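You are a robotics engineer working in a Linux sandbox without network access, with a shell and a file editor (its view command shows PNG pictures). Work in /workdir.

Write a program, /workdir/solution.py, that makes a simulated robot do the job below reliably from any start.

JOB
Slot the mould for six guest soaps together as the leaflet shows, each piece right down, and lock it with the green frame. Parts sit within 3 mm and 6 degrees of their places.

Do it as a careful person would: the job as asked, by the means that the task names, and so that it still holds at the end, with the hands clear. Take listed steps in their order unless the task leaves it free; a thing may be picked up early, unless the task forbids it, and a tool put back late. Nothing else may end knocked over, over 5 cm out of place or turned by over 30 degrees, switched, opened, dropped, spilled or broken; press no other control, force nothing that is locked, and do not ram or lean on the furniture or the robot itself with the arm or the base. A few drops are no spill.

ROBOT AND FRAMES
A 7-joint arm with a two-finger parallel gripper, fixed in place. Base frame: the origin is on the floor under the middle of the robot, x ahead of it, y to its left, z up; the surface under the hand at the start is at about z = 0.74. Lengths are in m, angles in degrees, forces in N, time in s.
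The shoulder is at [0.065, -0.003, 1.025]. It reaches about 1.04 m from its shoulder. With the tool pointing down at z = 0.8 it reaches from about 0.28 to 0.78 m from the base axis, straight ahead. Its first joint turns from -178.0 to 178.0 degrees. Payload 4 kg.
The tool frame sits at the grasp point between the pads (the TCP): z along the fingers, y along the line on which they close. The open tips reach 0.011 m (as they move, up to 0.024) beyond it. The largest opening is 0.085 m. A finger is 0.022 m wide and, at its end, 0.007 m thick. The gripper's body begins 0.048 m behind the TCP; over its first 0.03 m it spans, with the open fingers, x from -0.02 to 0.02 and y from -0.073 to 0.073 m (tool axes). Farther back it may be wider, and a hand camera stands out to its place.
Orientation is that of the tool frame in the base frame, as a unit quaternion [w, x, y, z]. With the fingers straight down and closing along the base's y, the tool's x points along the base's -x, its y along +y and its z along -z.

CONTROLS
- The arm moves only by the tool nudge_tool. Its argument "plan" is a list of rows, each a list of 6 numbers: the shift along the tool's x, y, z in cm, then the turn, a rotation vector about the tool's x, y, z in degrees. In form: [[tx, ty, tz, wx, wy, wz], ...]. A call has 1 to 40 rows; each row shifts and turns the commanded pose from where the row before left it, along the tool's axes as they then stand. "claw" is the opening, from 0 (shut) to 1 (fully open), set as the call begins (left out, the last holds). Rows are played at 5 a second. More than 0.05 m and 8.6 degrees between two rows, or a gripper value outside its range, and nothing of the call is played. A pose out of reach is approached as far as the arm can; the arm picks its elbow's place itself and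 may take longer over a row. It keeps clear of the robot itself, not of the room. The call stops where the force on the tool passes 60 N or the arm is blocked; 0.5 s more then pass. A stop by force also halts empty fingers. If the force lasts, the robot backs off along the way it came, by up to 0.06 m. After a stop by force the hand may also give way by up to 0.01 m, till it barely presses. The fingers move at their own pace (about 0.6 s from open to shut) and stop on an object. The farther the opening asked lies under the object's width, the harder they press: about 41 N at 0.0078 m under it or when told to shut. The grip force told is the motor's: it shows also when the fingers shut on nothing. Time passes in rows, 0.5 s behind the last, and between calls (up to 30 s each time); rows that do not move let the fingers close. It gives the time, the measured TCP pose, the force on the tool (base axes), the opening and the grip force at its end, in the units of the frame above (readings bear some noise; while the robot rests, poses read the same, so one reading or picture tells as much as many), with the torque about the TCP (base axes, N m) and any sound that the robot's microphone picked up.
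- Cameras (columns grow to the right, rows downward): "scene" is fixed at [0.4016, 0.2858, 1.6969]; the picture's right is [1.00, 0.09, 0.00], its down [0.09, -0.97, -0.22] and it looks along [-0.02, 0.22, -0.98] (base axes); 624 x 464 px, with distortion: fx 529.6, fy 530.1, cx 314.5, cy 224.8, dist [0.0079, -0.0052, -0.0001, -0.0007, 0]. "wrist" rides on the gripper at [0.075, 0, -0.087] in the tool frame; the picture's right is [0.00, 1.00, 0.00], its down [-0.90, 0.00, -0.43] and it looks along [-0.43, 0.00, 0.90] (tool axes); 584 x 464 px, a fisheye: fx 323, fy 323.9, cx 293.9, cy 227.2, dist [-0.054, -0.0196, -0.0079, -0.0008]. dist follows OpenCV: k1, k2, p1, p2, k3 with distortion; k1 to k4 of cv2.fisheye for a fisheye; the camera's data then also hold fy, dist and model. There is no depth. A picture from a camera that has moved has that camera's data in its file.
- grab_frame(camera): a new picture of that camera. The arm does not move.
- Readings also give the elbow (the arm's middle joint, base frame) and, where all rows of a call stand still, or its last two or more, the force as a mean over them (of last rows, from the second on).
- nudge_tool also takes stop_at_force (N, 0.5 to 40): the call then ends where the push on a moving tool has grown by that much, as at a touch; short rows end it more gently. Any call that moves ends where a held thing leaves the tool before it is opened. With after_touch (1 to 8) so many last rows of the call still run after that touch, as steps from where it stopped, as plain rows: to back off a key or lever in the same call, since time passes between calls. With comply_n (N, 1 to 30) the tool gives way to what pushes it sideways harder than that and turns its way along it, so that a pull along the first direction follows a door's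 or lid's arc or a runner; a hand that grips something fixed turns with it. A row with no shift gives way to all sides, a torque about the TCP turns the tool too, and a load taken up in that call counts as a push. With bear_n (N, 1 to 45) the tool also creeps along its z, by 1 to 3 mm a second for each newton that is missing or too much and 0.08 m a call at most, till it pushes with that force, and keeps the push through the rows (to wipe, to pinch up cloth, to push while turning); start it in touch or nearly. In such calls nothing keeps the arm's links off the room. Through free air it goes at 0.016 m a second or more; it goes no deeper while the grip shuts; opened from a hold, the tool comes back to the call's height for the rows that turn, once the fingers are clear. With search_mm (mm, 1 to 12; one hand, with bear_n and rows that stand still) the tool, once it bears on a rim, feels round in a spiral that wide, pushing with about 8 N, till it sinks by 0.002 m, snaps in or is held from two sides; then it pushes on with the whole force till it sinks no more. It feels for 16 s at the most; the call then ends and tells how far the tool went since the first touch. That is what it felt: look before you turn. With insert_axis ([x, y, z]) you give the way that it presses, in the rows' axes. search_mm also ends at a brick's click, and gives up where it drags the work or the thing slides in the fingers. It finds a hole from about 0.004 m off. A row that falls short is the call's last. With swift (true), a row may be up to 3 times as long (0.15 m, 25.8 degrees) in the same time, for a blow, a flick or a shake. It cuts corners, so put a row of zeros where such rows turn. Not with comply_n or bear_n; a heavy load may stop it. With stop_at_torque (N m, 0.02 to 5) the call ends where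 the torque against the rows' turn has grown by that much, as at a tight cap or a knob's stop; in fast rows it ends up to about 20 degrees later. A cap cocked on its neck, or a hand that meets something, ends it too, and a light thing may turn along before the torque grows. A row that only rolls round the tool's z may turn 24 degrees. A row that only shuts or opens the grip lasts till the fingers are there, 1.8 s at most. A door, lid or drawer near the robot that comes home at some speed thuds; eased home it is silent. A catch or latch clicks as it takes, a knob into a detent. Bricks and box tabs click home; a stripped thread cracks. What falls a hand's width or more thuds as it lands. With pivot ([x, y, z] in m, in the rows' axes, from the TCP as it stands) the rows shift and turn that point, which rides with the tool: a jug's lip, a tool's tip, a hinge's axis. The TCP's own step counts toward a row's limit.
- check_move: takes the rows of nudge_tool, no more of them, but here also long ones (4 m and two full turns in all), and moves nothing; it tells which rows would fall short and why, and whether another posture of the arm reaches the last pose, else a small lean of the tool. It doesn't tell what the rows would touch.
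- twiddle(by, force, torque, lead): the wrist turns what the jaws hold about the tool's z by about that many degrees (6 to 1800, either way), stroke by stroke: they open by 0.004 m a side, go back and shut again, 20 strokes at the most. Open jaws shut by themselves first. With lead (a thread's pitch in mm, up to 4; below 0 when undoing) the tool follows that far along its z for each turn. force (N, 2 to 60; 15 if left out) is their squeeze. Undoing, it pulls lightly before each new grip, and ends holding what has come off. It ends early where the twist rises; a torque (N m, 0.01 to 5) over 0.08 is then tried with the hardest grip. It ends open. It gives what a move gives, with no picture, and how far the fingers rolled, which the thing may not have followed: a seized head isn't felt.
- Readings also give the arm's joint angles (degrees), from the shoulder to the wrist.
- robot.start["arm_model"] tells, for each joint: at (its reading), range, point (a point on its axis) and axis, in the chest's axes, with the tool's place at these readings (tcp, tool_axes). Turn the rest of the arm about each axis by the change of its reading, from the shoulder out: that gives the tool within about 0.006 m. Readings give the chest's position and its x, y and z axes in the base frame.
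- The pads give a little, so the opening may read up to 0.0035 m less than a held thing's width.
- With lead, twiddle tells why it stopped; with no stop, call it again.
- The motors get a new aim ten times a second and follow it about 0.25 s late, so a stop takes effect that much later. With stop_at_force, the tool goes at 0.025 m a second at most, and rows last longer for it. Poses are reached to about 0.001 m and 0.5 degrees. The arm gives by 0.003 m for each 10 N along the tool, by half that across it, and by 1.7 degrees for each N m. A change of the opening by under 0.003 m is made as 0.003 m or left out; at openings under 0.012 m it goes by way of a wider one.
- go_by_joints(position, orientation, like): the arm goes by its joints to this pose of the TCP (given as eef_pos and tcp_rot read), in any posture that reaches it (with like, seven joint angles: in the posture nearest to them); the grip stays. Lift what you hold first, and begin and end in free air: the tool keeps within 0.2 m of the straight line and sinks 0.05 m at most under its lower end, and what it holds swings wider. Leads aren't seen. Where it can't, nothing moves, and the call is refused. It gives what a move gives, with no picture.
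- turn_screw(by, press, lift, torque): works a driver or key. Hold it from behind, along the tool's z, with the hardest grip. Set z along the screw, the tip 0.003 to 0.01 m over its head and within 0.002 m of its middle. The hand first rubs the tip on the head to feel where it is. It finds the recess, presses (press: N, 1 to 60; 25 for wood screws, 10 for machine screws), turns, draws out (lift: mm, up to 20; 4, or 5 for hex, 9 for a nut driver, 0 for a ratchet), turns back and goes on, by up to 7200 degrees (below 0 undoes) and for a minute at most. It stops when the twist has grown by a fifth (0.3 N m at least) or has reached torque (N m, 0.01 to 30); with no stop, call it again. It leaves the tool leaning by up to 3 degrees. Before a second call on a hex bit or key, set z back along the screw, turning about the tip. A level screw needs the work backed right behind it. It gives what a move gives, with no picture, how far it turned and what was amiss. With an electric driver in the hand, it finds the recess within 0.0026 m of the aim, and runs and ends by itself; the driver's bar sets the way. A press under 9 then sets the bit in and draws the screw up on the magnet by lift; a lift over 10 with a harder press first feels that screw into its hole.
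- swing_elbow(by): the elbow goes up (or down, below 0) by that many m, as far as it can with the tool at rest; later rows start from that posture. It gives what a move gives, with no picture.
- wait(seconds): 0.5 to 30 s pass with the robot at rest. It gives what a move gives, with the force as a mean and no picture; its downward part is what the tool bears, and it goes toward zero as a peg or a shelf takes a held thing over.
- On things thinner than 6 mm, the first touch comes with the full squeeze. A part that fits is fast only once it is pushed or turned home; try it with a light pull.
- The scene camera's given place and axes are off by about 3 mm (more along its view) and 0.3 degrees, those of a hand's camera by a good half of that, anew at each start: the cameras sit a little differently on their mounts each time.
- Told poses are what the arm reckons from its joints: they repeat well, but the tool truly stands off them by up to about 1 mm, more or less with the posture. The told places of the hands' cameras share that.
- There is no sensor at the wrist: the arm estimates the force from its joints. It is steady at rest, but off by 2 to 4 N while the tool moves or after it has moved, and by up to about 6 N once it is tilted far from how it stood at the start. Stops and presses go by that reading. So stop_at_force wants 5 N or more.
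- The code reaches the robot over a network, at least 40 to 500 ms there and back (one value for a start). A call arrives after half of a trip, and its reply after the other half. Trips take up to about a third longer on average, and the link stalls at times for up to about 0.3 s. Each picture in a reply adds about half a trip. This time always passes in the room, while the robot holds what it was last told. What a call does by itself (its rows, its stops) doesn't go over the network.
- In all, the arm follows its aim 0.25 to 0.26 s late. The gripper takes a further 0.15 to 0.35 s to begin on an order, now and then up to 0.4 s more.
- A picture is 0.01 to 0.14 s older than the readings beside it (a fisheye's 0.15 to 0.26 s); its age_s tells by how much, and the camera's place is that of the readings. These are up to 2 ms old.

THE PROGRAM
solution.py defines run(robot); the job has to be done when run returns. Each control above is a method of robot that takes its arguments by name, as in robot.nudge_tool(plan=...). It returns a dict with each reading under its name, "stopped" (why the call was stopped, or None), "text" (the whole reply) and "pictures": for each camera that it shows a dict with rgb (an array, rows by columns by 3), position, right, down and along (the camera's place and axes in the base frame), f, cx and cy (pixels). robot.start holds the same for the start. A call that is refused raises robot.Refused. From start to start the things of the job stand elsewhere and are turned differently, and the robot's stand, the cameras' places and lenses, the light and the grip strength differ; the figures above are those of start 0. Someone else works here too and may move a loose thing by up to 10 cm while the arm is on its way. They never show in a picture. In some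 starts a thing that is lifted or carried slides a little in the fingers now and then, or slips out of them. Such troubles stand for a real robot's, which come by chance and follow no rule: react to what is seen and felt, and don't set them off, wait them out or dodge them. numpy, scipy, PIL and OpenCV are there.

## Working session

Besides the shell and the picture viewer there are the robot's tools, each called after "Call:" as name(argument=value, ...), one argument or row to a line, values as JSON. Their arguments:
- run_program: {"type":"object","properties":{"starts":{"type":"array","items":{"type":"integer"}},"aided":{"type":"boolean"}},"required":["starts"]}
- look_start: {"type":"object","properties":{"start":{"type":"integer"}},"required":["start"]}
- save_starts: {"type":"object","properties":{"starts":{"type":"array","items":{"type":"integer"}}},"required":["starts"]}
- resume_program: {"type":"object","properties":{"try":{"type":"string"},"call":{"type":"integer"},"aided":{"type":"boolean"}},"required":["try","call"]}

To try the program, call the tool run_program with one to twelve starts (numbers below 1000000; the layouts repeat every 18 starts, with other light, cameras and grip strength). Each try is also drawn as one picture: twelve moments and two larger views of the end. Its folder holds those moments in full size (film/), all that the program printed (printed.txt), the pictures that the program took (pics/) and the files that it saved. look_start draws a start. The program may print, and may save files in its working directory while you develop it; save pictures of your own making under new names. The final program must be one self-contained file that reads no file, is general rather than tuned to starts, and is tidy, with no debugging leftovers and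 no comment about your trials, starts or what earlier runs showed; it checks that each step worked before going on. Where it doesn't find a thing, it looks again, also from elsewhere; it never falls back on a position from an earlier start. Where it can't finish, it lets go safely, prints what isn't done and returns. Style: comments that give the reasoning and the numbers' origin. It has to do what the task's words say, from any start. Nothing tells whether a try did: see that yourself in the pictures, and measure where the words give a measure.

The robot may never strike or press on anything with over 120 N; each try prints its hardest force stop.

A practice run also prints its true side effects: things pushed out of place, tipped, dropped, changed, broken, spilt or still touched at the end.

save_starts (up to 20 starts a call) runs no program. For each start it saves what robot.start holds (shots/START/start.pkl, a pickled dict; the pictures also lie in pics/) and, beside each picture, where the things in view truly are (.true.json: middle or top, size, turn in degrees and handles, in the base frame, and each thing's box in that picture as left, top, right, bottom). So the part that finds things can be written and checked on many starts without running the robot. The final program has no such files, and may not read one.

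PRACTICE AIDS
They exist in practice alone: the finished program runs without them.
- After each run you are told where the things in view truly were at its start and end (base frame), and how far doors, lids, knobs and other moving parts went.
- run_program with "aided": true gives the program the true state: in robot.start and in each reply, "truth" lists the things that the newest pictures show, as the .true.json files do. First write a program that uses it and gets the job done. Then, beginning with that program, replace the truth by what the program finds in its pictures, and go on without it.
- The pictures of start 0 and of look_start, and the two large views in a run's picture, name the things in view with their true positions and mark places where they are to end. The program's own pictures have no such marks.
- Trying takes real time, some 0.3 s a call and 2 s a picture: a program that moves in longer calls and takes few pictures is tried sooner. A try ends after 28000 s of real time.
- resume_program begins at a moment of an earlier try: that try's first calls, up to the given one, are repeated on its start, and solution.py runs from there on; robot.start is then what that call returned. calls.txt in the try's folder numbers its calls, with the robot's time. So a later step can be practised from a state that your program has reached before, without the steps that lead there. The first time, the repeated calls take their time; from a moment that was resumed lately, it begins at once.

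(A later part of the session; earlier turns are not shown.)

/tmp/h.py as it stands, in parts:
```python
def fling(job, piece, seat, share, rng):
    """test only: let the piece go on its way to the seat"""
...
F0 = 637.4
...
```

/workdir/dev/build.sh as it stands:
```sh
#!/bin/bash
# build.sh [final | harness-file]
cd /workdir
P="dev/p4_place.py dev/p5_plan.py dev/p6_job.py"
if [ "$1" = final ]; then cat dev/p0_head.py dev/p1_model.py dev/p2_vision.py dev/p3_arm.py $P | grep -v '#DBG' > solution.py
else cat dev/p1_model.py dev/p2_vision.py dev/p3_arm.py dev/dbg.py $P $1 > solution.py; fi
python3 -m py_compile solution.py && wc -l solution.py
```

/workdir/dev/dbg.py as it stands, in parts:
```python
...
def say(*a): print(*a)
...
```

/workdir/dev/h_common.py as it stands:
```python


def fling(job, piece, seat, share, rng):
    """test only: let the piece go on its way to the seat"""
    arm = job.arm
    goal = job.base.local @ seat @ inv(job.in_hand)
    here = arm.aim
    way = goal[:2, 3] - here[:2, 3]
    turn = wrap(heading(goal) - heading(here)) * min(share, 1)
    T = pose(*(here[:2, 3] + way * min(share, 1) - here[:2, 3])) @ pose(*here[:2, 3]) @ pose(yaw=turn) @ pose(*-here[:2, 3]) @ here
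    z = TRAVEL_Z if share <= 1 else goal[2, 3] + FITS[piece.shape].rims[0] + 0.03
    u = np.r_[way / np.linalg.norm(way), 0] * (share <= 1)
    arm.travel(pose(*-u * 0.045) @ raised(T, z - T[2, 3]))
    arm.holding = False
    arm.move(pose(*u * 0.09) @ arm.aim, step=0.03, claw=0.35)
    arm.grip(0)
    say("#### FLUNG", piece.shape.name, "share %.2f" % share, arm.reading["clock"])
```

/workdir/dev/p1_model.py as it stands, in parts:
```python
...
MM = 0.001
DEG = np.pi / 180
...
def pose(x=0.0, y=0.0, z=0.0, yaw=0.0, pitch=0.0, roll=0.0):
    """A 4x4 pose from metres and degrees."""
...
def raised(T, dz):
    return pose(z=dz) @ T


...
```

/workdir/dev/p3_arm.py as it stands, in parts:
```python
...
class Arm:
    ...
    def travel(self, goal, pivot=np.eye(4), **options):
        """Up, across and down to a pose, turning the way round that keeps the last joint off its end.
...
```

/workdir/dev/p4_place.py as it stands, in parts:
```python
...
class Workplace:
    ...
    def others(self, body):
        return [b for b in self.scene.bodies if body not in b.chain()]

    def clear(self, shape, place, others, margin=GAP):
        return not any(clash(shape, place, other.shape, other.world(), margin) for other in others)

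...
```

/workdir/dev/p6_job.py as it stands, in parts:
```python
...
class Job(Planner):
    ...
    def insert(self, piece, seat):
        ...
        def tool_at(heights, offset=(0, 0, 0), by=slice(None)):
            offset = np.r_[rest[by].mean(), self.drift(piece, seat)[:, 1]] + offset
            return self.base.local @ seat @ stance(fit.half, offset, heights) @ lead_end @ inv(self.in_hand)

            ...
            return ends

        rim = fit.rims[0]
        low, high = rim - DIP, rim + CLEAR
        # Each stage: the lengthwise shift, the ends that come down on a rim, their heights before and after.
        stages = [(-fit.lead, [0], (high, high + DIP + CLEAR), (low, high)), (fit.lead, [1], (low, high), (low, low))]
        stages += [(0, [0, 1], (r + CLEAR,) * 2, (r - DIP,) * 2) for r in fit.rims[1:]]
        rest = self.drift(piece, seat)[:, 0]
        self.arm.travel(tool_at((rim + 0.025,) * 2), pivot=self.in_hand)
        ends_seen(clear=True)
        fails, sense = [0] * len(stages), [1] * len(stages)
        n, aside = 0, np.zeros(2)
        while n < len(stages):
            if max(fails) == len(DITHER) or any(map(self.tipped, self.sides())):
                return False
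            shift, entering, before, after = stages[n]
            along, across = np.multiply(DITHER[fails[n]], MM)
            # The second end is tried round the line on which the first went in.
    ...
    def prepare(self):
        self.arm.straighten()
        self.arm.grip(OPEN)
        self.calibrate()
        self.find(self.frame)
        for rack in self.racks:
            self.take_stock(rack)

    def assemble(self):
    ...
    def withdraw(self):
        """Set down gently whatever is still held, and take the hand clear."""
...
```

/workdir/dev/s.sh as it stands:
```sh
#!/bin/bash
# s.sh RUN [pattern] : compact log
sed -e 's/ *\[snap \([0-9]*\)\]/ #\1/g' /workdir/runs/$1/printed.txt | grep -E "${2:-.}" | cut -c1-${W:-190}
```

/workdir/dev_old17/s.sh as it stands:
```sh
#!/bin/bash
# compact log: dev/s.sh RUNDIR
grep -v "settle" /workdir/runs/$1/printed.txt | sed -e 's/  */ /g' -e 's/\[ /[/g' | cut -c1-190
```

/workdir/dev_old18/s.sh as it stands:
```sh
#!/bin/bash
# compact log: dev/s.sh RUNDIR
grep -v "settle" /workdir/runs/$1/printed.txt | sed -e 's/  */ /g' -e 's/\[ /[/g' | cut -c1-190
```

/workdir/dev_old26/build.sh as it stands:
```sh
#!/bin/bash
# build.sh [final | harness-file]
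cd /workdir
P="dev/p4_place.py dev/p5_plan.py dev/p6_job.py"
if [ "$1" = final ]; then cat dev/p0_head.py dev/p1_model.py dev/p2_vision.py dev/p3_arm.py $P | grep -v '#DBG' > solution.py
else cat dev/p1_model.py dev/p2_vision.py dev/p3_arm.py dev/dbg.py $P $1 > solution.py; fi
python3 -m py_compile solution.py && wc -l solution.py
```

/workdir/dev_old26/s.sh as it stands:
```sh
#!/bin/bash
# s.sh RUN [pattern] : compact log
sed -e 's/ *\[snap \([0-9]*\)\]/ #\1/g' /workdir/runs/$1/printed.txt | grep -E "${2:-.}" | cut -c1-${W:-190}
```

Call:
run_program(
  starts=[3,7],
  aided=true,
)

```text
start 3: the program ran to its end; ended at 790 s after 481 calls; force stops 0; side effects: none; picture: runs/028_start3/film.png
truly, at the start (base frame, m): mould base middle [0.59, 0.399, 0.748], turned 161.0 degrees; mould side middle [0.324, 0.51, 0.773], turned -135.0 degrees; mould side middle [0.355, 0.479, 0.773], turned -135.0 degrees; mould end middle [0.591, 0.157, 0.769], turned -45.0 degrees; mould end middle [0.677, 0.244, 0.769], turned -45.0 degrees; short divider middle [0.624, 0.125, 0.769], turned -45.0 degrees; short divider middle [0.71, 0.211, 0.769], turned -45.0 degrees; long divider middle [0.388, 0.446, 0.77], turned 45.0 degrees; clamping frame middle [0.439, 0.274, 0.757], turned -47.0 degrees
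truly, at the end (base frame, m): mould base middle [0.589, 0.398, 0.748], turned 161.0 degrees; mould side middle [0.573, 0.352, 0.775], turned -19.0 degrees; mould side middle [0.605, 0.445, 0.775], turned 161.0 degrees; mould end middle [0.674, 0.37, 0.779], turned -19.0 degrees; mould end middle [0.505, 0.428, 0.779], turned -19.0 degrees; short divider middle [0.616, 0.389, 0.779], turned -19.0 degrees; short divider middle [0.562, 0.408, 0.779], turned -19.0 degrees; long divider middle [0.589, 0.399, 0.779], turned 161.0 degrees; clamping frame middle [0.589, 0.398, 0.81], turned 161.0 degrees; leaflet middle [0.814, 0.534, 0.873], turned -44.0 degrees
 force on the tool changed by as much as was aske [-0.6, -1.8, 2.4] [] [50.4, 38.3, -1.1, 110.4, 1.5, 31.0, -10.3]
   set down 0 0 [ 0.13 -0.19 -0.6   0.06  0.62 -0.15] 0.6 [-0.6, -1.8, 2.4]
LOSE frame
   make out frame [1.   0.71 1.   0.71] at [0.398, 0.254, 0.757] low -0.5 x^ -0.00 y^ 0.00 z^ 1.00 T:[ 0.  -0.1  0.3] tilt 0
      [snap 119]       [snap 120]       [snap 121] RECOVERED frame stock
   settle base match 0.91 moved [-0.09 -0.32  0.34 -0.09  0.04 -0.07]
      [snap 122] AUDIT [0.88 0.91 0.97 0.8  0.97 0.9  0.99] lean [-0.58  0.04]
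      [snap 123]       [snap 124]       [snap 125] == frame cost 0.4 clock 737.9
   settle frame match 0.96 moved [-0.14  0.22  0.04 -0.17 -0.14  0.11]
      [snap 126]    width 0.0096 33.6 [1.4, 0.1, 0.7]
   held 0.83 0.83 [-0.01  0.09 -1.01  0.11  0.68  0.03] w 0.0096 T:[-0.2  0.  -0.3] tilt 0 
   settle base match 0.88 moved [ 0.28 -0.62  0.15 -0.1   0.    0.12]
      [snap 127]       seen x [-0.28 -0.28] y [0.2  0.65] z [35.47 34.93] F [1.7, 0.4, -2.0] drift [ 0.51  0.51 -0.11  0.11]
   held 0.75 [ 0.    0.12 -1.06  0.13  0.72  0.04] T:[-0.8  0.1 -1.1] tilt 2
   settle base match 0.79 moved [-0.32  0.66  0.13 -0.01  0.    0.12]
      [snap 128]       seen x [1.28 1.44] y [-0.6  -0.99] z [13.8  21.94] F [0.5, 1.1, 1.5] drift [ 0.42  0.42 -0.62 -0.22]
PECK frame 0 [0, 0] [1.2 0.  0. ]
   held 0.80 [ 0.03  0.08 -1.12  0.2   0.74  0.07] T:[-0.1 -0.1 -0.8] tilt 2
   settle base match 0.75 moved [ 0.03 -0.37 -0.23  0.01  0.02  0.03]
      [snap 129]       seen x [1.66 1.81] y [ 0.35 -0.28] z [ 4.93 12.74] F [4.0, -0.9, 0.0] drift [ 0.43  0.43 -0.51  0.33]
PECK frame 1 [0, 0] [-1.2  0.   0. ]
   held 0.78 [ 0.04  0.1  -0.7   0.21  0.41  0.07] T:[ 0.  -0.3 -0.4] tilt 1
   settle base match 0.75 moved [-0.12  0.04  0.05 -0.    0.03  0.05]
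      [snap 130]       seen x [-0.58 -0.58] y [ 0.31 -0.52] z [4.78 3.78] F [-0.3, 2.1, 1.2] drift [ 0.49  0.49 -0.63  0.31]
HOME frame
   held 0.78 [ 0.19  0.06 -1.14  0.17  0.39  0.05] T:[-0.3 -0.3 -0.8] tilt 0
   settle base match 0.76 moved [ 0.09 -0.2  -0.05  0.03  0.01 -0.17]
      [snap 131]       seen x [0.18 0.18] y [-0.01 -1.01] z [0.94 0.55] F [0.2, -0.3, 3.4] drift [ 0.54  0.54 -0.42 -0.1 ]
   settle base match 0.81 moved [-0.31  0.04  0.11 -0.02 -0.08 -0.06]
      [snap 132] CHECK frame [-0.78  0.42  0.02  0.14 -0.01  0.18] T:[-0.1 -0.9 -0.1] tilt 0
AUDIT [0.91 0.97 0.89 0.97 0.95 0.93 0.98 0.88] lean [-0.12  0.19]
      [snap 133]       [snap 134] #### DONE 784.5

start 7: the program ran to its end; ended at 936 s after 519 calls; force stops 0; side effects: none; picture: runs/028_start7/film.png
truly, at the start (base frame, m): mould base middle [0.577, 0.401, 0.748], turned -66.0 degrees; mould side middle [0.324, 0.51, 0.773], turned -135.0 degrees; mould side middle [0.355, 0.479, 0.773], turned -135.0 degrees; mould end middle [0.591, 0.157, 0.769], turned -45.0 degrees; mould end middle [0.677, 0.244, 0.769], turned -45.0 degrees; short divider middle [0.624, 0.125, 0.769], turned -45.0 degrees; short divider middle [0.71, 0.211, 0.769], turned -45.0 degrees; long divider middle [0.388, 0.446, 0.77], turned 45.0 degrees; clamping frame middle [0.421, 0.242, 0.757], turned -45.0 degrees; new wick middle [0.12, 0.601, 0.756], turned -45.0 degrees; scrap tray middle [0.268, 0.665, 0.751], turned -45.0 degrees
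truly, at the end (base frame, m): mould base middle [0.576, 0.401, 0.748], turned -66.0 degrees; mould side middle [0.621, 0.421, 0.775], turned 114.0 degrees; mould side middle [0.531, 0.381, 0.775], turned -66.0 degrees; mould end middle [0.54, 0.483, 0.779], turned -66.0 degrees; mould end middle [0.612, 0.32, 0.779], turned -66.0 degrees; short divider middle [0.564, 0.428, 0.779], turned -66.0 degrees; short divider middle [0.588, 0.375, 0.779], turned -66.0 degrees; long divider middle [0.576, 0.401, 0.78], turned -67.0 degrees; clamping frame middle [0.576, 0.402, 0.81], turned -66.0 degrees; leaflet middle [0.754, 0.561, 0.873], turned -48.0 degrees; scrap tray middle [0.268, 0.665, 0.751], turned -45.0 degrees
long divider
   held 0.91 [-0.2  -0.16 -0.71 -0.    0.17  0.24] T:[-0.6 -0.8 -0.3] tilt 0
   settle base match 0.87 moved [-0.13 -0.05 -0.33 -0.07  0.05  0.01]
      [snap 134]       seen x [-0.66 -0.09] y [ 0.29 -0.51] z [-0.2  -0.07] F [0.8, -1.4, 5.6] drift [ 0.63  0.06 -0.53  1.39]
   settle base match 0.91 moved [-0.02 -0.33 -0.13  0.02  0.03  0.21]
      [snap 135] CHECK long divider [ 0.5   0.66  0.15  0.38  0.02 -0.6 ] T:[-0.8 -0.8 -0.3] tilt 0
AUDIT [0.94 0.91 0.98 0.96 0.96 0.94 1.  ] lean [0.2  0.11]
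      [snap 136]       [snap 137] == frame cost 0.2 clock 882.6
   settle frame match 0.96 moved [0.08 0.82 0.06 0.02 0.18 0.11]
      [snap 138]    width 0.0096 26.4 [-0.5, 1.2, 0.6]
   held 0.83 0.83 [ 0.17 -0.14 -1.18  0.22  0.36  0.24] w 0.0096 T:[-0.5  0.  -0.5] tilt 0 
   settle base match 0.92 moved [-0.15  0.11  0.52  0.11  0.07  0.06]
      [snap 139]       seen x [0.03 0.03] y [-0.15  0.7 ] z [35.59 35.14] F [0.9, 0.8, 1.5] drift [ 0.62  0.62 -0.15  0.61]
   held 0.82 [ 0.01 -0.13 -1.05  0.14  0.41  0.16] T:[-0.2 -0.7 -0.9] tilt 2
   side refit 0.41 [-0.47  0.52  0.07  0.37  0.05 -0.06]
   settle base match 0.65 moved [-0.32  0.18  0.01  0.01 -0.04  0.03]
      [snap 140]       seen x [0.91 1.1 ] y [-0.25  0.38] z [13.26 22.09] F [1.4, 0.5, 0.4] drift [ 0.87  0.87 -0.15  0.68]
PECK frame 0 [0, 0] [1.2 0.  0. ]
   held 0.80 [ 0.07 -0.15 -1.08  0.2   0.41  0.22] T:[-0.3 -0.6 -0.1] tilt 2
   settle base match 0.84 moved [ 0.39 -0.01  0.06 -0.02 -0.   -0.05]
      [snap 141]       seen x [0.75 0.91] y [-0.21  0.39] z [ 5.  12.8] F [0.9, 1.5, -0.6] drift [ 0.78  0.78 -0.18  0.67]
PECK frame 1 [0, 0] [-1.2  0.   0. ]
   held 0.76 [ 0.09 -0.15 -1.    0.22  0.39  0.24] T:[ 0.3 -0.6 -0.2] tilt 1
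   settle base match 0.70 moved [-0.31 -0.13  0.05 -0.01  0.01 -0.04]
      [snap 142]       seen x [-0.78 -0.78] y [0.14 0.39] z [5.1  4.68] F [0.4, 2.3, -0.7] drift [ 0.56  0.56 -0.38  0.48]
HOME frame
   held 0.76 [ 0.12 -0.11 -0.72  0.17  0.04  0.17] T:[-0.4 -0.8  0.1] tilt 0
   settle base match 0.87 moved [ 0.22  0.07 -0.06  0.06 -0.02 -0.13]
      [snap 143]       seen x [0.36 0.36] y [-0.12 -0.32] z [-0.29 -0.26] F [-0.7, 1.0, 3.9] drift [ 0.41  0.41 -0.99 -0.2 ]
   settle base match 0.89 moved [-0.02  0.06 -0.17 -0.04 -0.04  0.15]
      [snap 144] CHECK frame [ 0.93 -0.59 -0.18 -0.2   0.04 -0.36] T:[-0.1 -0.2 -0.1] tilt 0
AUDIT [0.91 0.83 0.83 0.89 0.73 0.84 0.99 0.86] lean [ 0.19 -0.06]
      [snap 145]       [snap 146] #### DONE 930.4
```

```bash
cd /workdir; for r in 028_start3 028_start7; do dev/s.sh $r '####|BRING|RESCUE|SLIDE|swing ref|FAILED|SLID|DROP|LOSE|RECOV|SOUND|make out|TAKE|STAND|PUT|set down|lifted'; echo; done
```

```text
#### FLUNG end share 0.95 161.6
DROPPED None [0.4832, 0.4503, 0.8845] 161.6
LOSE end
   make out end [0.08 0.02 0.08 0.02] at [0.482, 0.449, 0.866] low 102.2 x^ 0.01 y^ -0.01 z^ 1.00 T:[ 29.6  50.9 -61.4] tilt 44
   make out end [0.85 0.81 0.85 0.81 0.26 0.34 0.26 0.34] at [0.52, 0.405, 0.804] low 16.0 x^ 0.69 y^ 0.00 z^ 0.72 T:[-0.4  0.4  0.5] tilt 44
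 #30 #31 #32 RECOVERED end stray
RESCUE end opening 30 cost 6.3 tilt 28 to [0.678, 0.243, 0.746] up 1.00 clock 207.5
   lifted True width 0.0081
 #40    set down 0 0 [-0.25  0.87  0.08 -0.04 -0.2  -0.02] 0.0 [1.1, -0.7, 1.8]
LOSE end
   make out end [0.64 0.6  0.64 0.6 ] at [0.677, 0.243, 0.769] low 5.7 x^ -0.00 y^ 0.01 z^ 1.00 T:[ 0.2  0.1 -0.3] tilt 0
 #41 #42 #43 RECOVERED end stock
 #45 #46 #47 STAND UP
 #49 STAND UP
#### FLUNG frame share 0.60 583.4
DROPPED None [0.4603, 0.4163, 0.8853] 583.4
LOSE frame
   make out frame [0.1  0.03 0.1  0.03] at [0.549, 0.363, 0.864] low 100.2 x^ 0.03 y^ 0.04 z^ 1.00 T:[-33.6 -61.7 -71.9] tilt 34
   make out frame [0.88 0.66 0.88 0.66 0.88 0.66 0.88 0.66] at [0.493, 0.328, 0.787] low -1.0 x^ 0.00 y^ -0.56 z^ 0.83 T:[-0.   0.1  0.8] tilt 34
 #108 #109 #110 RECOVERED frame stray
RESCUE frame opening 26 cost 0.0 tilt 34 to [0.398, 0.254, 0.74] up 1.00 clock 657.7
   lifted True width 0.0096
   set down 0 0 [ 0.13 -0.19 -0.6   0.06  0.62 -0.15] 0.6 [-0.6, -1.8, 2.4]
LOSE frame
   make out frame [1.   0.71 1.   0.71] at [0.398, 0.254, 0.757] low -0.5 x^ -0.00 y^ 0.00 z^ 1.00 T:[ 0.  -0.1  0.3] tilt 0
 #119 #120 #121 RECOVERED frame stock
 #133 #134 #### DONE 784.5

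#### FLUNG short divider share 1.20 322.3
DROPPED None [0.5651, 0.4281, 0.8774] 322.3
LOSE short divider
   make out short divider [0.16 0.11 0.16 0.11] at [0.566, 0.428, 0.858] low 93.4 x^ 0.03 y^ -0.00 z^ 1.00 T:[ -6.   -2.7 -69.1] tilt 10
   make out short divider [0.97 0.77 0.97 0.77 0.58 0.4  0.58 0.4 ] at [0.563, 0.424, 0.788] low 19.0 x^ -0.14 y^ -0.11 z^ 0.98 T:[-0.4  0.3  0.5] tilt 10
 #60 #61 #62 RECOVERED short divider stray
RESCUE short divider opening 26 cost 0.0 tilt 10 to [0.623, 0.125, 0.746] up 1.00 clock 368.3
   lifted True width 0.0040
 #70    set down 0 0 [ 0.35  0.42 -0.52  0.11 -0.04 -0.17] 0.5 [0.7, 0.5, 3.9]
LOSE short divider
   make out short divider [0.95 0.88 0.95 0.88] at [0.623, 0.125, 0.769] low 5.5 x^ 0.00 y^ -0.00 z^ 1.00 T:[-0.2 -0.3  0. ] tilt 0
 #71 #72 #73 RECOVERED short divider stock
 #75 #76 #77 STAND UP
 #79 STAND UP
 #90 #91 STAND UP
#### FLUNG long divider share 0.80 578.1
DROPPED None [0.5818, 0.4003, 0.8858] 578.1
LOSE long divider
   make out long divider [0.12 0.08 0.12 0.08] at [0.584, 0.399, 0.866] low 101.3 x^ 0.01 y^ 0.04 z^ 1.00 T:[-12.6 -28.6 -59.5] tilt 90
   make out long divider [0.28 0.1  0.28 0.1  0.95 0.71 0.95 0.71] at [0.556, 0.407, 0.805] low 62.9 x^ 0.00 y^ -1.00 z^ 0.01 T:[0.9 0.2 0.3] tilt 90
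 #98 #99 #100 RECOVERED long divider stray
RESCUE long divider opening 61 cost -1.8 tilt 1 to [0.38, 0.473, 0.76] up -0.00 clock 628.0
   lifted True width 0.0472
   set down 0 0 [-0.31  0.07 -1.7  -0.2  -0.41  0.24] 1.7 [0.6, 0.6, 1.3]
LOSE long divider
   make out long divider [0.99 0.66 0.99 0.66] at [0.384, 0.45, 0.76] low 17.4 x^ -0.00 y^ 1.00 z^ 0.01 T:[ 0.7  0.3 -0.1] tilt 90
 #108 #109 #110 RECOVERED long divider stray
RESCUE long divider opening 30 cost 11.3 tilt 60 to [0.388, 0.446, 0.746] up 1.00 clock 710.3
   lifted True width 0.0040
 #117    swing refused [54. 32.  0. 72. -0. 76. -9.]
   held 0.90 0.96 [ 0.1  -0.16  2.97 -0.    0.18  0.19] w 0.0040 T:[ 0.1  0.1 -4.6] tilt 2 SLID
   set down 0 0 [ 0.18 -0.31 -6.6  -0.02 -0.08 -0.27] 6.6 [0.6, 0.5, 1.6]
   set down 0.8 0 [ 0.04 -0.12 -6.    0.03 -0.19  0.09] 6.0 [1.6, 1.8, -0.5]
   set down -0.8 0 [ 0.39 -0.01 -5.2  -0.26  0.19  0.09] 5.2 [-0.4, -0.6, 2.0]
LOSE long divider
   make out long divider [0.97 0.85 0.97 0.85] at [0.389, 0.444, 0.769] low 4.9 x^ -0.00 y^ 0.10 z^ 0.99 T:[0.6 0.5 0.1] tilt 7
 #119 #120 #121 RECOVERED long divider stock
 #123 #124 #125 STAND UP
 #145 #146 #### DONE 930.4
```

```bash
cd /workdir; dev/s.sh 028_start7 | grep -n -A48 'RECOVERED short divider stock' | cut -c1-170; echo ...; dev/s.sh 028_start7 | grep -A9 'RECOVERED long divider stock' | cut -c1-170; dev/s.sh 028_start7 'AUDIT'; dev/s.sh 028_start3 'AUDIT'
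```

```text
178: #71 #72 #73 RECOVERED short divider stock
179-   settle base match 0.93 moved [ 0.01 -0.09 -0.05  0.05 -0.03 -0.14]
180- #74 AUDIT [0.99 0.99 1.   1.   1.  ] lean [7.75 7.02]
181- #75 #76 #77 STAND UP
182-   settle base match 0.92 moved [ 0.3   0.35  0.22 -0.01 -0.    0.  ]
183- #78    settle base match 0.93 moved [-0.08  0.22 -0.14 -0.03  0.01 -0.05]
184- #79 STAND UP
185-   settle base match 0.92 moved [-0.04 -0.17 -0.03  0.03  0.06  0.11]
186- #80    settle base match 0.93 moved [-0.28 -0.2  -0.07 -0.02 -0.09 -0.02]
187- #81 == short divider cost 0.8 clock 489.5
188-   spot short divider match 0.99 [-0.47  0.25  0.1   0.11  0.   -0.06] T:[ 0.3 -0.5 -0.1] tilt 0
189- #82    width 0.0040 23.2 [0.7, -1.2, 1.4]
190-   held 0.85 0.85 [ 0.22 -0.15 -0.38  0.    0.02  0.22] w 0.0040 T:[ 0.1 -0.6  0.2] tilt 0 
191-   settle base match 0.88 moved [ 0.12 -0.19  0.43 -0.01  0.01  0.03]
192- #83       seen x [0.44 0.41] y [-0.54  0.05] z [71.92 71.97] F [1.9, -0.8, 0.1] drift [-0.04  0.   -0.33  0.32]
193-   held 0.77 [ 0.17 -0.16 -0.34  0.    0.08  0.22] T:[0.4 0.1 0.6] tilt 5
194-   settle base match 0.90 moved [ 0.09  0.5  -0.31  0.01 -0.01 -0.09]
195- #84       seen x [0.15 0.6 ] y [0.01 0.08] z [50.73 59.14] F [1.5, 1.5, -0.4] drift [ 0.61  0.55 -0.27  0.13]
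196-PECK short divider 0 [0, 0] [-0.45  0.    0.  ]
197-   held 0.81 [ 0.04 -0.15 -0.28  0.01 -0.05  0.22] T:[ 0.4 -0.9 -0.1] tilt 5
198-   settle base match 0.88 moved [ 0.05 -0.29  0.04  0.02  0.02 -0.03]
199- #85       seen x [-0.32  0.21] y [ 0.03 -0.07] z [42.37 50.96] F [0.5, 1.3, 2.1] drift [ 0.35  0.24 -0.27  0.25]
200-PECK short divider 1 [0, 0] [0.45 0.   0.  ]
201-   held 0.92 [ 0.11 -0.14 -0.25  0.   -0.09  0.23] T:[ 0.7  0.1 -0.2] tilt 0
202-   settle base match 0.84 moved [-0.   -0.09  0.08 -0.04  0.09  0.05]
203- #86       seen x [0.12 1.38] y [-0.1   0.31] z [42.37 42.75] F [1.0, 1.6, 1.4] drift [1.39 0.14 0.1  0.23]
204-   held 0.90 [ 0.14 -0.15 -0.38  0.   -0.09  0.21] T:[ 0.2 -0.   0.3] tilt 0
205-   settle base match 0.92 moved [0.02 0.   0.07 0.04 0.   0.06]
206- #87       seen x [0.08 0.75] y [0.26 0.69] z [35.87 36.16] F [0.2, 0.9, 0.5] drift [1.06 0.39 0.18 0.32]
207-      pushed [0.45 0.16]
208-HOME short divider
209-   held 0.90 [ 0.19 -0.14 -0.44  0.   -0.13  0.2 ] T:[ 0.6 -0.1  0.6] tilt 0
210-   settle base match 0.72 moved [ 0.02 -2.44 -0.49 -0.01  0.04  0.01]
211- #88       seen x [-3.14 -2.39] y [0.31 0.81] z [3.02 3.46] F [0.4, 0.9, -0.1] drift [1.36 0.62 0.21 0.26]
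212-   side refit 0.12 [ 0.19  1.3   0.05  5.7  -0.07 -0.15]
213-   settle base match 0.81 moved [ 0.55  2.46  0.09  0.02 -0.03  0.08]
214- #89 CHECK short divider [-0.22  0.39  0.3  -0.2  -0.06 -0.1 ] T:[ 0.4 -0.5 -0.7] tilt 0
215-AUDIT [0.96 0.97 0.99 0.96 1.   1.  ] lean [0.26 6.52]
216- #90 #91 STAND UP
217-   settle base match 0.92 moved [-0.48  0.16 -0.   -0.04 -0.05  0.  ]
218- #92    settle base match 0.88 moved [ 0.11 -0.02  0.18 -0.01 -0.02 -0.09]
219- #93 == long divider cost 0.8 clock 558.7
220-   spot long divider match 1.00 [-0.37 -0.47  0.07  0.03 -0.01  0.03] T:[0.2 0.9 0.6] tilt 0
221- #94    width 0.0040 23.9 [1.1, 2.4, 1.8]
222-#### FLUNG long divider share 0.80 578.1
223-DROPPED None [0.5818, 0.4003, 0.8858] 578.1
224-LOSE long divider
225-   make out long divider [0.12 0.08 0.12 0.08] at [0.584, 0.399, 0.866] low 101.3 x^ 0.01 y^ 0.04 z^ 1.00 T:[-12.6 -28.6 -59.5] tilt 90
226- #95 #96 #97    patches [0.58 0.4 ] [[0.664, 0.528], [0.525, 0.46], [0.278, 0.647], [0.546, 0.39], [0.56, 0.312], [0.139, 0.6]]
...
 #119 #120 #121 RECOVERED long divider stock
   settle base match 0.90 moved [ 0.31 -0.59  0.09 -0.03  0.03 -0.06]
 #122 AUDIT [0.99 0.86 0.94 0.92 1.   0.97] lean [ 7.61 -0.5 ]
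 #123 #124 #125 STAND UP
   settle base match 0.90 moved [ 0.16  0.47  0.25 -0.04  0.01 -0.02]
 #126    settle base match 0.91 moved [-0.23  0.21 -0.04  0.07  0.04  0.02]
 #127 == long divider cost 0.8 clock 829.9
   spot long divider match 0.95 [0.3  0.54 0.08 0.79 0.01 0.03] T:[0.3 0.3 0. ] tilt 7
 #128    width 0.0040 23.7 [0.9, 0.8, 3.0]
   held 0.86 0.86 [-0.13 -0.14 -0.67 -0.    0.05  0.24] w 0.0040 T:[-0.8 -0.6  0.5] tilt 0 
AUDIT [0.91] lean [-0.41]
AUDIT [1.   0.96] lean [ 0.18 -0.56]
AUDIT [0.98 0.88 0.96] lean [ 0.69 -0.58]
AUDIT [0.98 0.9  0.97 0.98] lean [ 0.27 -0.14]
AUDIT [0.96 0.91 0.95 0.72 0.97] lean [ 0.24 -0.37]
 #63 AUDIT [0.98 0.99 0.99 0.98 0.99] lean [8.24 7.69]
 #74 AUDIT [0.99 0.99 1.   1.   1.  ] lean [7.75 7.02]
AUDIT [0.96 0.97 0.99 0.96 1.   1.  ] lean [0.26 6.52]
 #101 AUDIT [0.98 0.9  0.96 0.68 0.92 0.97] lean [ 7.32 -0.4 ]
 #111 AUDIT [1.   0.89 0.97 0.95 1.   0.97] lean [ 7.64 -0.33]
 #122 AUDIT [0.99 0.86 0.94 0.92 1.   0.97] lean [ 7.61 -0.5 ]
AUDIT [0.94 0.91 0.98 0.96 0.96 0.94 1.  ] lean [0.2  0.11]
AUDIT [0.91 0.83 0.83 0.89 0.73 0.84 0.99 0.86] lean [ 0.19 -0.06]
AUDIT [0.97] lean [-0.64]
AUDIT [0.99 0.95] lean [ 0.16 -0.73]
 #33 AUDIT [0.98 0.98] lean [7.21 7.41]
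 #44 AUDIT [0.98 0.98] lean [7.08 7.2 ]
AUDIT [0.95 1.   0.96] lean [-0.25  0.06]
AUDIT [0.99 1.   0.95 1.  ] lean [-0.46  0.32]
AUDIT [0.94 0.99 0.68 0.85 0.99] lean [-0.59  0.54]
AUDIT [0.85 0.87 0.96 1.   1.   0.95] lean [-0.63  0.44]
AUDIT [0.92 0.91 0.97 0.97 0.94 0.76 0.99] lean [0.44 0.13]
 #111 AUDIT [0.94 0.94 0.92 0.75 0.9  1.   1.  ] lean [-0.5  -0.05]
 #122 AUDIT [0.88 0.91 0.97 0.8  0.97 0.9  0.99] lean [-0.58  0.04]
AUDIT [0.91 0.97 0.89 0.97 0.95 0.93 0.98 0.88] lean [-0.12  0.19]
```

```bash
cd /workdir; python3 - <<'EOF'
def sub(f,a,b):
    s=open(f).read(); assert s.count(a)==1,(f,a,s.count(a)); open(f,'w').write(s.replace(a,b))
sub('dev/p6_job.py','''        self.arm.travel(tool_at((rim + 0.025,) * 2), pivot=self.in_hand)
''','''        # The first look is from above the mould's 63 mm, in case someone has moved it.
        self.arm.travel(tool_at((max(rim + 0.025, 0.07 - seat[2, 3]),) * 2), pivot=self.in_hand)
''')
EOF
cat > dev/h3.py <<'EOF'

def run(robot):
    job = Job(robot)
    first = abs(robot.start["pictures"]["scene"]["f"] - F0) < 0.01
    rng = np.random.default_rng(int(first))
    todo = {1: ("base", 0.07, 0), 2: ("fling", 0.25, 0), 5: ("base", 0.02, 10), 7: ("frame", 0.08, 0)} if first else \
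           {0: ("fling", 0.15, 0), 3: ("base", 0.09, 0), 6: ("base", 0.008, 0), 7: ("base", 0.05, 15)}
    place, pick, way_back, way_out = job.place, job.pick, job.way_back, job.way_out
    force = [0]
    def shove(body, d, turn):
        x, y = job.arm.shoulder[:2] - body.local[:2, 3]
        u = pose(yaw=np.arctan2(y, x) / DEG + rng.uniform(-60, 60))[:2, 0] * d
        body.local = pose(*u) @ body.local @ pose(yaw=turn)
        say("#### SHOVED", body.shape.name, u * 1e3, turn, job.arm.reading["clock"])
    def placed(piece, seat):
        what, a, b = todo.get(len(job.seats), (None, 0, 0))
        if what == "base":
            todo.pop(len(job.seats)); shove(job.base, a, b)
        if what == "fling":
            todo.pop(len(job.seats)); fling(job, piece, seat, a, rng); force[0] = 1
            raise Dropped
        return place(piece, seat)
    def picked(piece, hold):
        what, a, b = todo.get(len(job.seats), (None, 0, 0))
        if what == "frame":
            todo.pop(len(job.seats)); shove(job.frame, a, b)
        return pick(piece, hold)
    def back(piece, avoid):
        return (None, None) if force[0] and abs(piece.local[2, 1]) > 0.6 else way_back(piece, avoid)
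    def out(piece):
        force[0] = 0
        press, shift = way_out(piece)
        if press is not None:
            for k in (4, 3, 2):
                s = pose(*shift[:2, 3] * k)
                if np.linalg.norm(s[:2, 3]) < 0.06 and job.clear(piece.shape, raised(s @ piece.local, MM), job.others(piece), -MM):
                    return press, s
        return press, shift
    job.place, job.pick, job.way_back, job.way_out = placed, picked, back, out
    try:
        job.prepare()
        job.assemble()
        say("#### DONE", job.arm.reading["clock"])
    except (Unfinished, robot.Refused) as reason:
        say("#### NOT DONE", reason)
    job.withdraw()
EOF
(cat dev/h_common.py; echo 'F0 = 444.5'; cat dev/h3.py) > /tmp/h.py; dev/build.sh /tmp/h.py
```

```text
2044 solution.py
```

Call:
run_program(
  starts=[16,17],
  aided=true,
)

```text
start 16: the program ran to its end; ended at 1662 s after 891 calls; force stops 0; side effects: none; picture: runs/029_start16/film.png
truly, at the start (base frame, m): mould base middle [0.556, 0.389, 0.748], turned -40.0 degrees; mould side middle [0.324, 0.51, 0.773], turned -135.0 degrees; mould side middle [0.355, 0.479, 0.773], turned -135.0 degrees; mould end middle [0.591, 0.157, 0.769], turned -45.0 degrees; mould end middle [0.677, 0.244, 0.769], turned -45.0 degrees; short divider middle [0.624, 0.125, 0.769], turned -45.0 degrees; short divider middle [0.71, 0.211, 0.769], turned -45.0 degrees; long divider middle [0.388, 0.446, 0.77], turned 45.0 degrees; clamping frame middle [0.416, 0.262, 0.757], turned -44.0 degrees
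truly, at the end (base frame, m): mould base middle [0.556, 0.39, 0.748], turned -40.0 degrees; mould side middle [0.525, 0.352, 0.775], turned -41.0 degrees; mould side middle [0.588, 0.427, 0.775], turned 139.0 degrees; mould end middle [0.489, 0.448, 0.779], turned -40.0 degrees; mould end middle [0.624, 0.332, 0.779], turned 140.0 degrees; short divider middle [0.535, 0.409, 0.779], turned 140.0 degrees; short divider middle [0.579, 0.371, 0.779], turned -41.0 degrees; long divider middle [0.556, 0.39, 0.78], turned -41.0 degrees; clamping frame middle [0.557, 0.389, 0.81], turned -41.0 degrees; leaflet middle [0.762, 0.504, 0.873], turned -54.0 degrees; scrap tray middle [0.268, 0.665, 0.751], turned -45.0 degrees
  settle base match 0.90 moved [-0.08  0.   -0.37  0.04 -0.01 -0.  ]
      [snap 223] CHECK long divider [ 0.12  0.7   0.27  0.15 -0.03 -0.94] T:[ 0.3 -0.7 -0.8] tilt 0
AUDIT [0.95 0.9  0.85 0.93 0.95 0.8  1.  ] lean [ 0.4  -0.39]
      [snap 224]       [snap 225] == frame cost 0.1 clock 1598.2
#### SHOVED frame [-79.52   8.76] 0 1598.2
   settle frame match 0.04 moved [ 3.96 -3.16  0.06  0.16  0.05  0.91]
      [snap 226]    sweep frame 0.44 [0.41 0.26] 138
   settle frame match 0.98 moved [-3.48 -1.56 -0.16  0.04  0.01 -1.92]
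      [snap 227] == frame cost 0.1 clock 1613.8
   settle frame match 0.92 moved [ 0.11 -0.07  0.14  0.06  0.1   0.09]
      [snap 228]    width 0.0100 23.7 [-0.8, 1.1, 2.4]
   held 0.87 0.86 [-0.18  0.07 -0.51 -0.02  0.49 -0.19] w 0.0097 T:[-0.5  0.5 -0.7] tilt 0 
   settle base match 0.86 moved [-0.39  0.56  0.17  0.08  0.04 -0.06]
      [snap 229]       seen x [0.24 0.24] y [0.6  0.02] z [35.34 35.66] F [-0.9, 1.0, -0.3] drift [-0.5  -0.5   0.34  0.22]
   held 0.80 [-0.26  0.05 -0.37  0.02  0.53 -0.19] T:[ 0.4  0.2 -0.3] tilt 2
   settle base match 0.68 moved [ 0.1  -0.21  0.1   0.04 -0.02  0.13]
      [snap 230]       seen x [1.52 1.68] y [-0.69 -1.05] z [12.91 21.12] F [1.2, 1.9, -0.4] drift [-0.55 -0.55 -0.17  0.04]
PECK frame 0 [0, 0] [1.2 0.  0. ]
   held 0.80 [-0.25  0.06 -0.39  0.08  0.52 -0.22] T:[ 0.4 -0.  -0.9] tilt 2
   settle base match 0.84 moved [-0.04 -0.07 -0.   -0.02  0.    0.05]
      [snap 231]       seen x [0.86 1.01] y [ 0.29 -0.13] z [ 4.6 12.6] F [-2.3, 0.8, 1.2] drift [-0.52 -0.52 -0.27  0.06]
PECK frame 1 [0, 0] [-1.2  0.   0. ]
   held 0.77 [-0.28  0.05 -0.33  0.15  0.51 -0.22] T:[ 0.3  0.7 -0.1] tilt 0
   settle base match 0.76 moved [ 0.21  0.24  0.02 -0.06  0.03 -0.04]
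      [snap 232]       seen x [-0.79 -0.79] y [ 0.24 -0.24] z [4.98 4.53] F [-3.6, 4.0, 0.9] drift [-0.62 -0.62 -0.35 -0.  ]
HOME frame
   held 0.85 [-0.24  0.07 -0.39  0.17  0.45 -0.23] T:[-0.4  0.1 -0.5] tilt 0
   side refit 0.41 [-0.52 -0.46 -0.03 -0.67 -0.02 -0.03]
   settle base match 0.87 moved [-0.18 -0.05 -0.03 -0.02  0.01 -0.11]
      [snap 233]       seen x [-0.54 -0.54] y [-0.38 -0.68] z [-0.02  0.4 ] F [-1.3, 0.9, 3.8] drift [-0.52 -0.52 -0.52 -0.59]
   settle base match 0.91 moved [ 0.34 -0.55 -0.   -0.01 -0.   -0.01]
      [snap 234] CHECK frame [-0.59 -0.7  -0.04 -0.22  0.04  0.06] T:[-0.4  0.8 -0.1] tilt 0
AUDIT [0.97 0.79 0.9  0.84 0.83 1.   1.   0.83] lean [0.38 0.01]
      [snap 235]       [snap 236] #### DONE 1656.6

start 17: the program ran to its end; ended at 544 s after 208 calls; force stops 0; side effects: none; picture: runs/029_start17/film.png
truly, at the start (base frame, m): mould base middle [0.631, 0.41, 0.748], turned -49.0 degrees; mould side middle [0.395, 0.51, 0.773], turned -135.0 degrees; mould side middle [0.426, 0.479, 0.773], turned -135.0 degrees; mould end middle [0.662, 0.157, 0.769], turned -45.0 degrees; mould end middle [0.748, 0.243, 0.769], turned -45.0 degrees; short divider middle [0.694, 0.124, 0.769], turned -45.0 degrees; short divider middle [0.781, 0.211, 0.769], turned -45.0 degrees; long divider middle [0.459, 0.446, 0.77], turned 45.0 degrees; clamping frame middle [0.507, 0.258, 0.757], turned -53.0 degrees
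truly, at the end (base frame, m): mould base middle [0.631, 0.41, 0.748], turned -49.0 degrees; mould side middle [0.395, 0.51, 0.773], turned -135.0 degrees; mould side middle [0.429, 0.48, 0.759], turned -135.0 degrees; mould end middle [0.662, 0.157, 0.769], turned -45.0 degrees; mould end middle [0.748, 0.243, 0.769], turned -45.0 degrees; short divider middle [0.694, 0.124, 0.769], turned -45.0 degrees; short divider middle [0.781, 0.211, 0.769], turned -45.0 degrees; long divider middle [0.435, 0.471, 0.768], turned 45.0 degrees; clamping frame middle [0.507, 0.258, 0.757], turned -53.0 degrees
      [snap 27]    at grasp [-0.5   0.43  0.14 -0.15 -0.05  0.19] [-1.0, 1.3, 1.5]
      [snap 28]    width 0.0177 [4.8, -4.7, 1.1]
   lifted True width 0.0167
      [snap 29]    stopped: stopped in row 7: the force on the tool changed by as much as was aske [-0.7, 1.1, 1.2] [] [54.2, 53.3, -0.8, 66.5, 10.8, 62.2, -15.3]
LOSE side
   make out side [0.14 0.07 0.1  0.01] at [0.451, 0.459, 0.783] low 14.1 x^ -0.02 y^ 0.19 z^ 0.98 T:[  1.2 -34.  -18.1] tilt 90
      [snap 30]       [snap 31]       [snap 32]    patches [0.45 0.46] [[0.494, 0.543], [0.286, 0.212], [0.335, 0.294], [0.37, 0.397]]
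   make out side [0.15 0.2  0.14 0.15 0.19 0.14 0.14 0.18] at [0.478, 0.52, 0.836] low 1.3 x^ 0.92 y^ -0.39 z^ -0.03 T:[-47.   87.8  -6. ] tilt 90
      [snap 33]       [snap 34]       [snap 35]    patches [0.49 0.54] [[0.496, 0.544], [0.504, 0.484], [0.352, 0.425]]
   make out side [0.13 0.18 0.16 0.11 0.13 0.11 0.12 0.13] at [0.5, 0.512, 0.842] low -0.5 x^ 0.93 y^ -0.20 z^ -0.31 T:[-67.5  91.4   7.3] tilt 90
      [snap 36]       [snap 37]       [snap 38]    make out side [0.13 0.12 0.14 0.17 0.13 0.15 0.17 0.12] at [0.483, 0.53, 0.84] low 1.7 x^ 0.97 y^ 0.24 z^ 0.01 T:[-60.5 -91.   -1.5] tilt 90
      [snap 39]       [snap 40]       [snap 41]    patches [0.29 0.21] None
   patches [0.34 0.29] [[0.362, 0.411], [0.249, 0.166]]
   patches [0.37 0.4 ] [[0.359, 0.414], [0.23, 0.166]]
   make out side [0.12 0.13 0.14 0.13 0.15 0.19 0.21 0.17] at [0.367, 0.44, 0.842] low 0.5 x^ 0.95 y^ -0.25 z^ -0.20 T:[-41.6  82.4  44.1] tilt 0
      [snap 42]       [snap 43]       [snap 44]    patches [0.5  0.48] [[0.495, 0.543], [0.333, 0.237]]
   make out side [0.14 0.16 0.21 0.11 0.18 0.14 0.16 0.15] at [0.496, 0.528, 0.843] low 0.8 x^ 0.97 y^ 0.14 z^ 0.20 T:[-73.9 -92.   -0.7] tilt 90
      [snap 45]       [snap 46]       [snap 47]    patches [0.25 0.17] None
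   patches [0.33 0.24] [[0.362, 0.407], [0.24, 0.121], [0.255, 0.139]]
   patches [0.47 0.03] [[0.35, -0.187], [0.522, 0.035]]
   make out side [0.07 0.06 0.07 0.06 0.1  0.11 0.14 0.11] at [0.464, -0.018, 0.834] low 1.0 x^ -0.87 y^ 0.45 z^ 0.20 T:[-136.7 -476.1   98.5] tilt 90
      [snap 48]       [snap 49]       [snap 50]    patches [0.52 0.03] [[0.432, -0.101], [0.551, 0.044]]
   make out side [0.12 0.15 0.12 0.12 0.13 0.13 0.12 0.18] at [0.504, -0.029, 0.879] low 45.5 x^ -0.79 y^ -0.44 z^ 0.42 T:[-199.1  450.8 -189.9] tilt 90
      [snap 51]       [snap 52]       [snap 53] #### NOT DONE a side has gone astray and was not found
```

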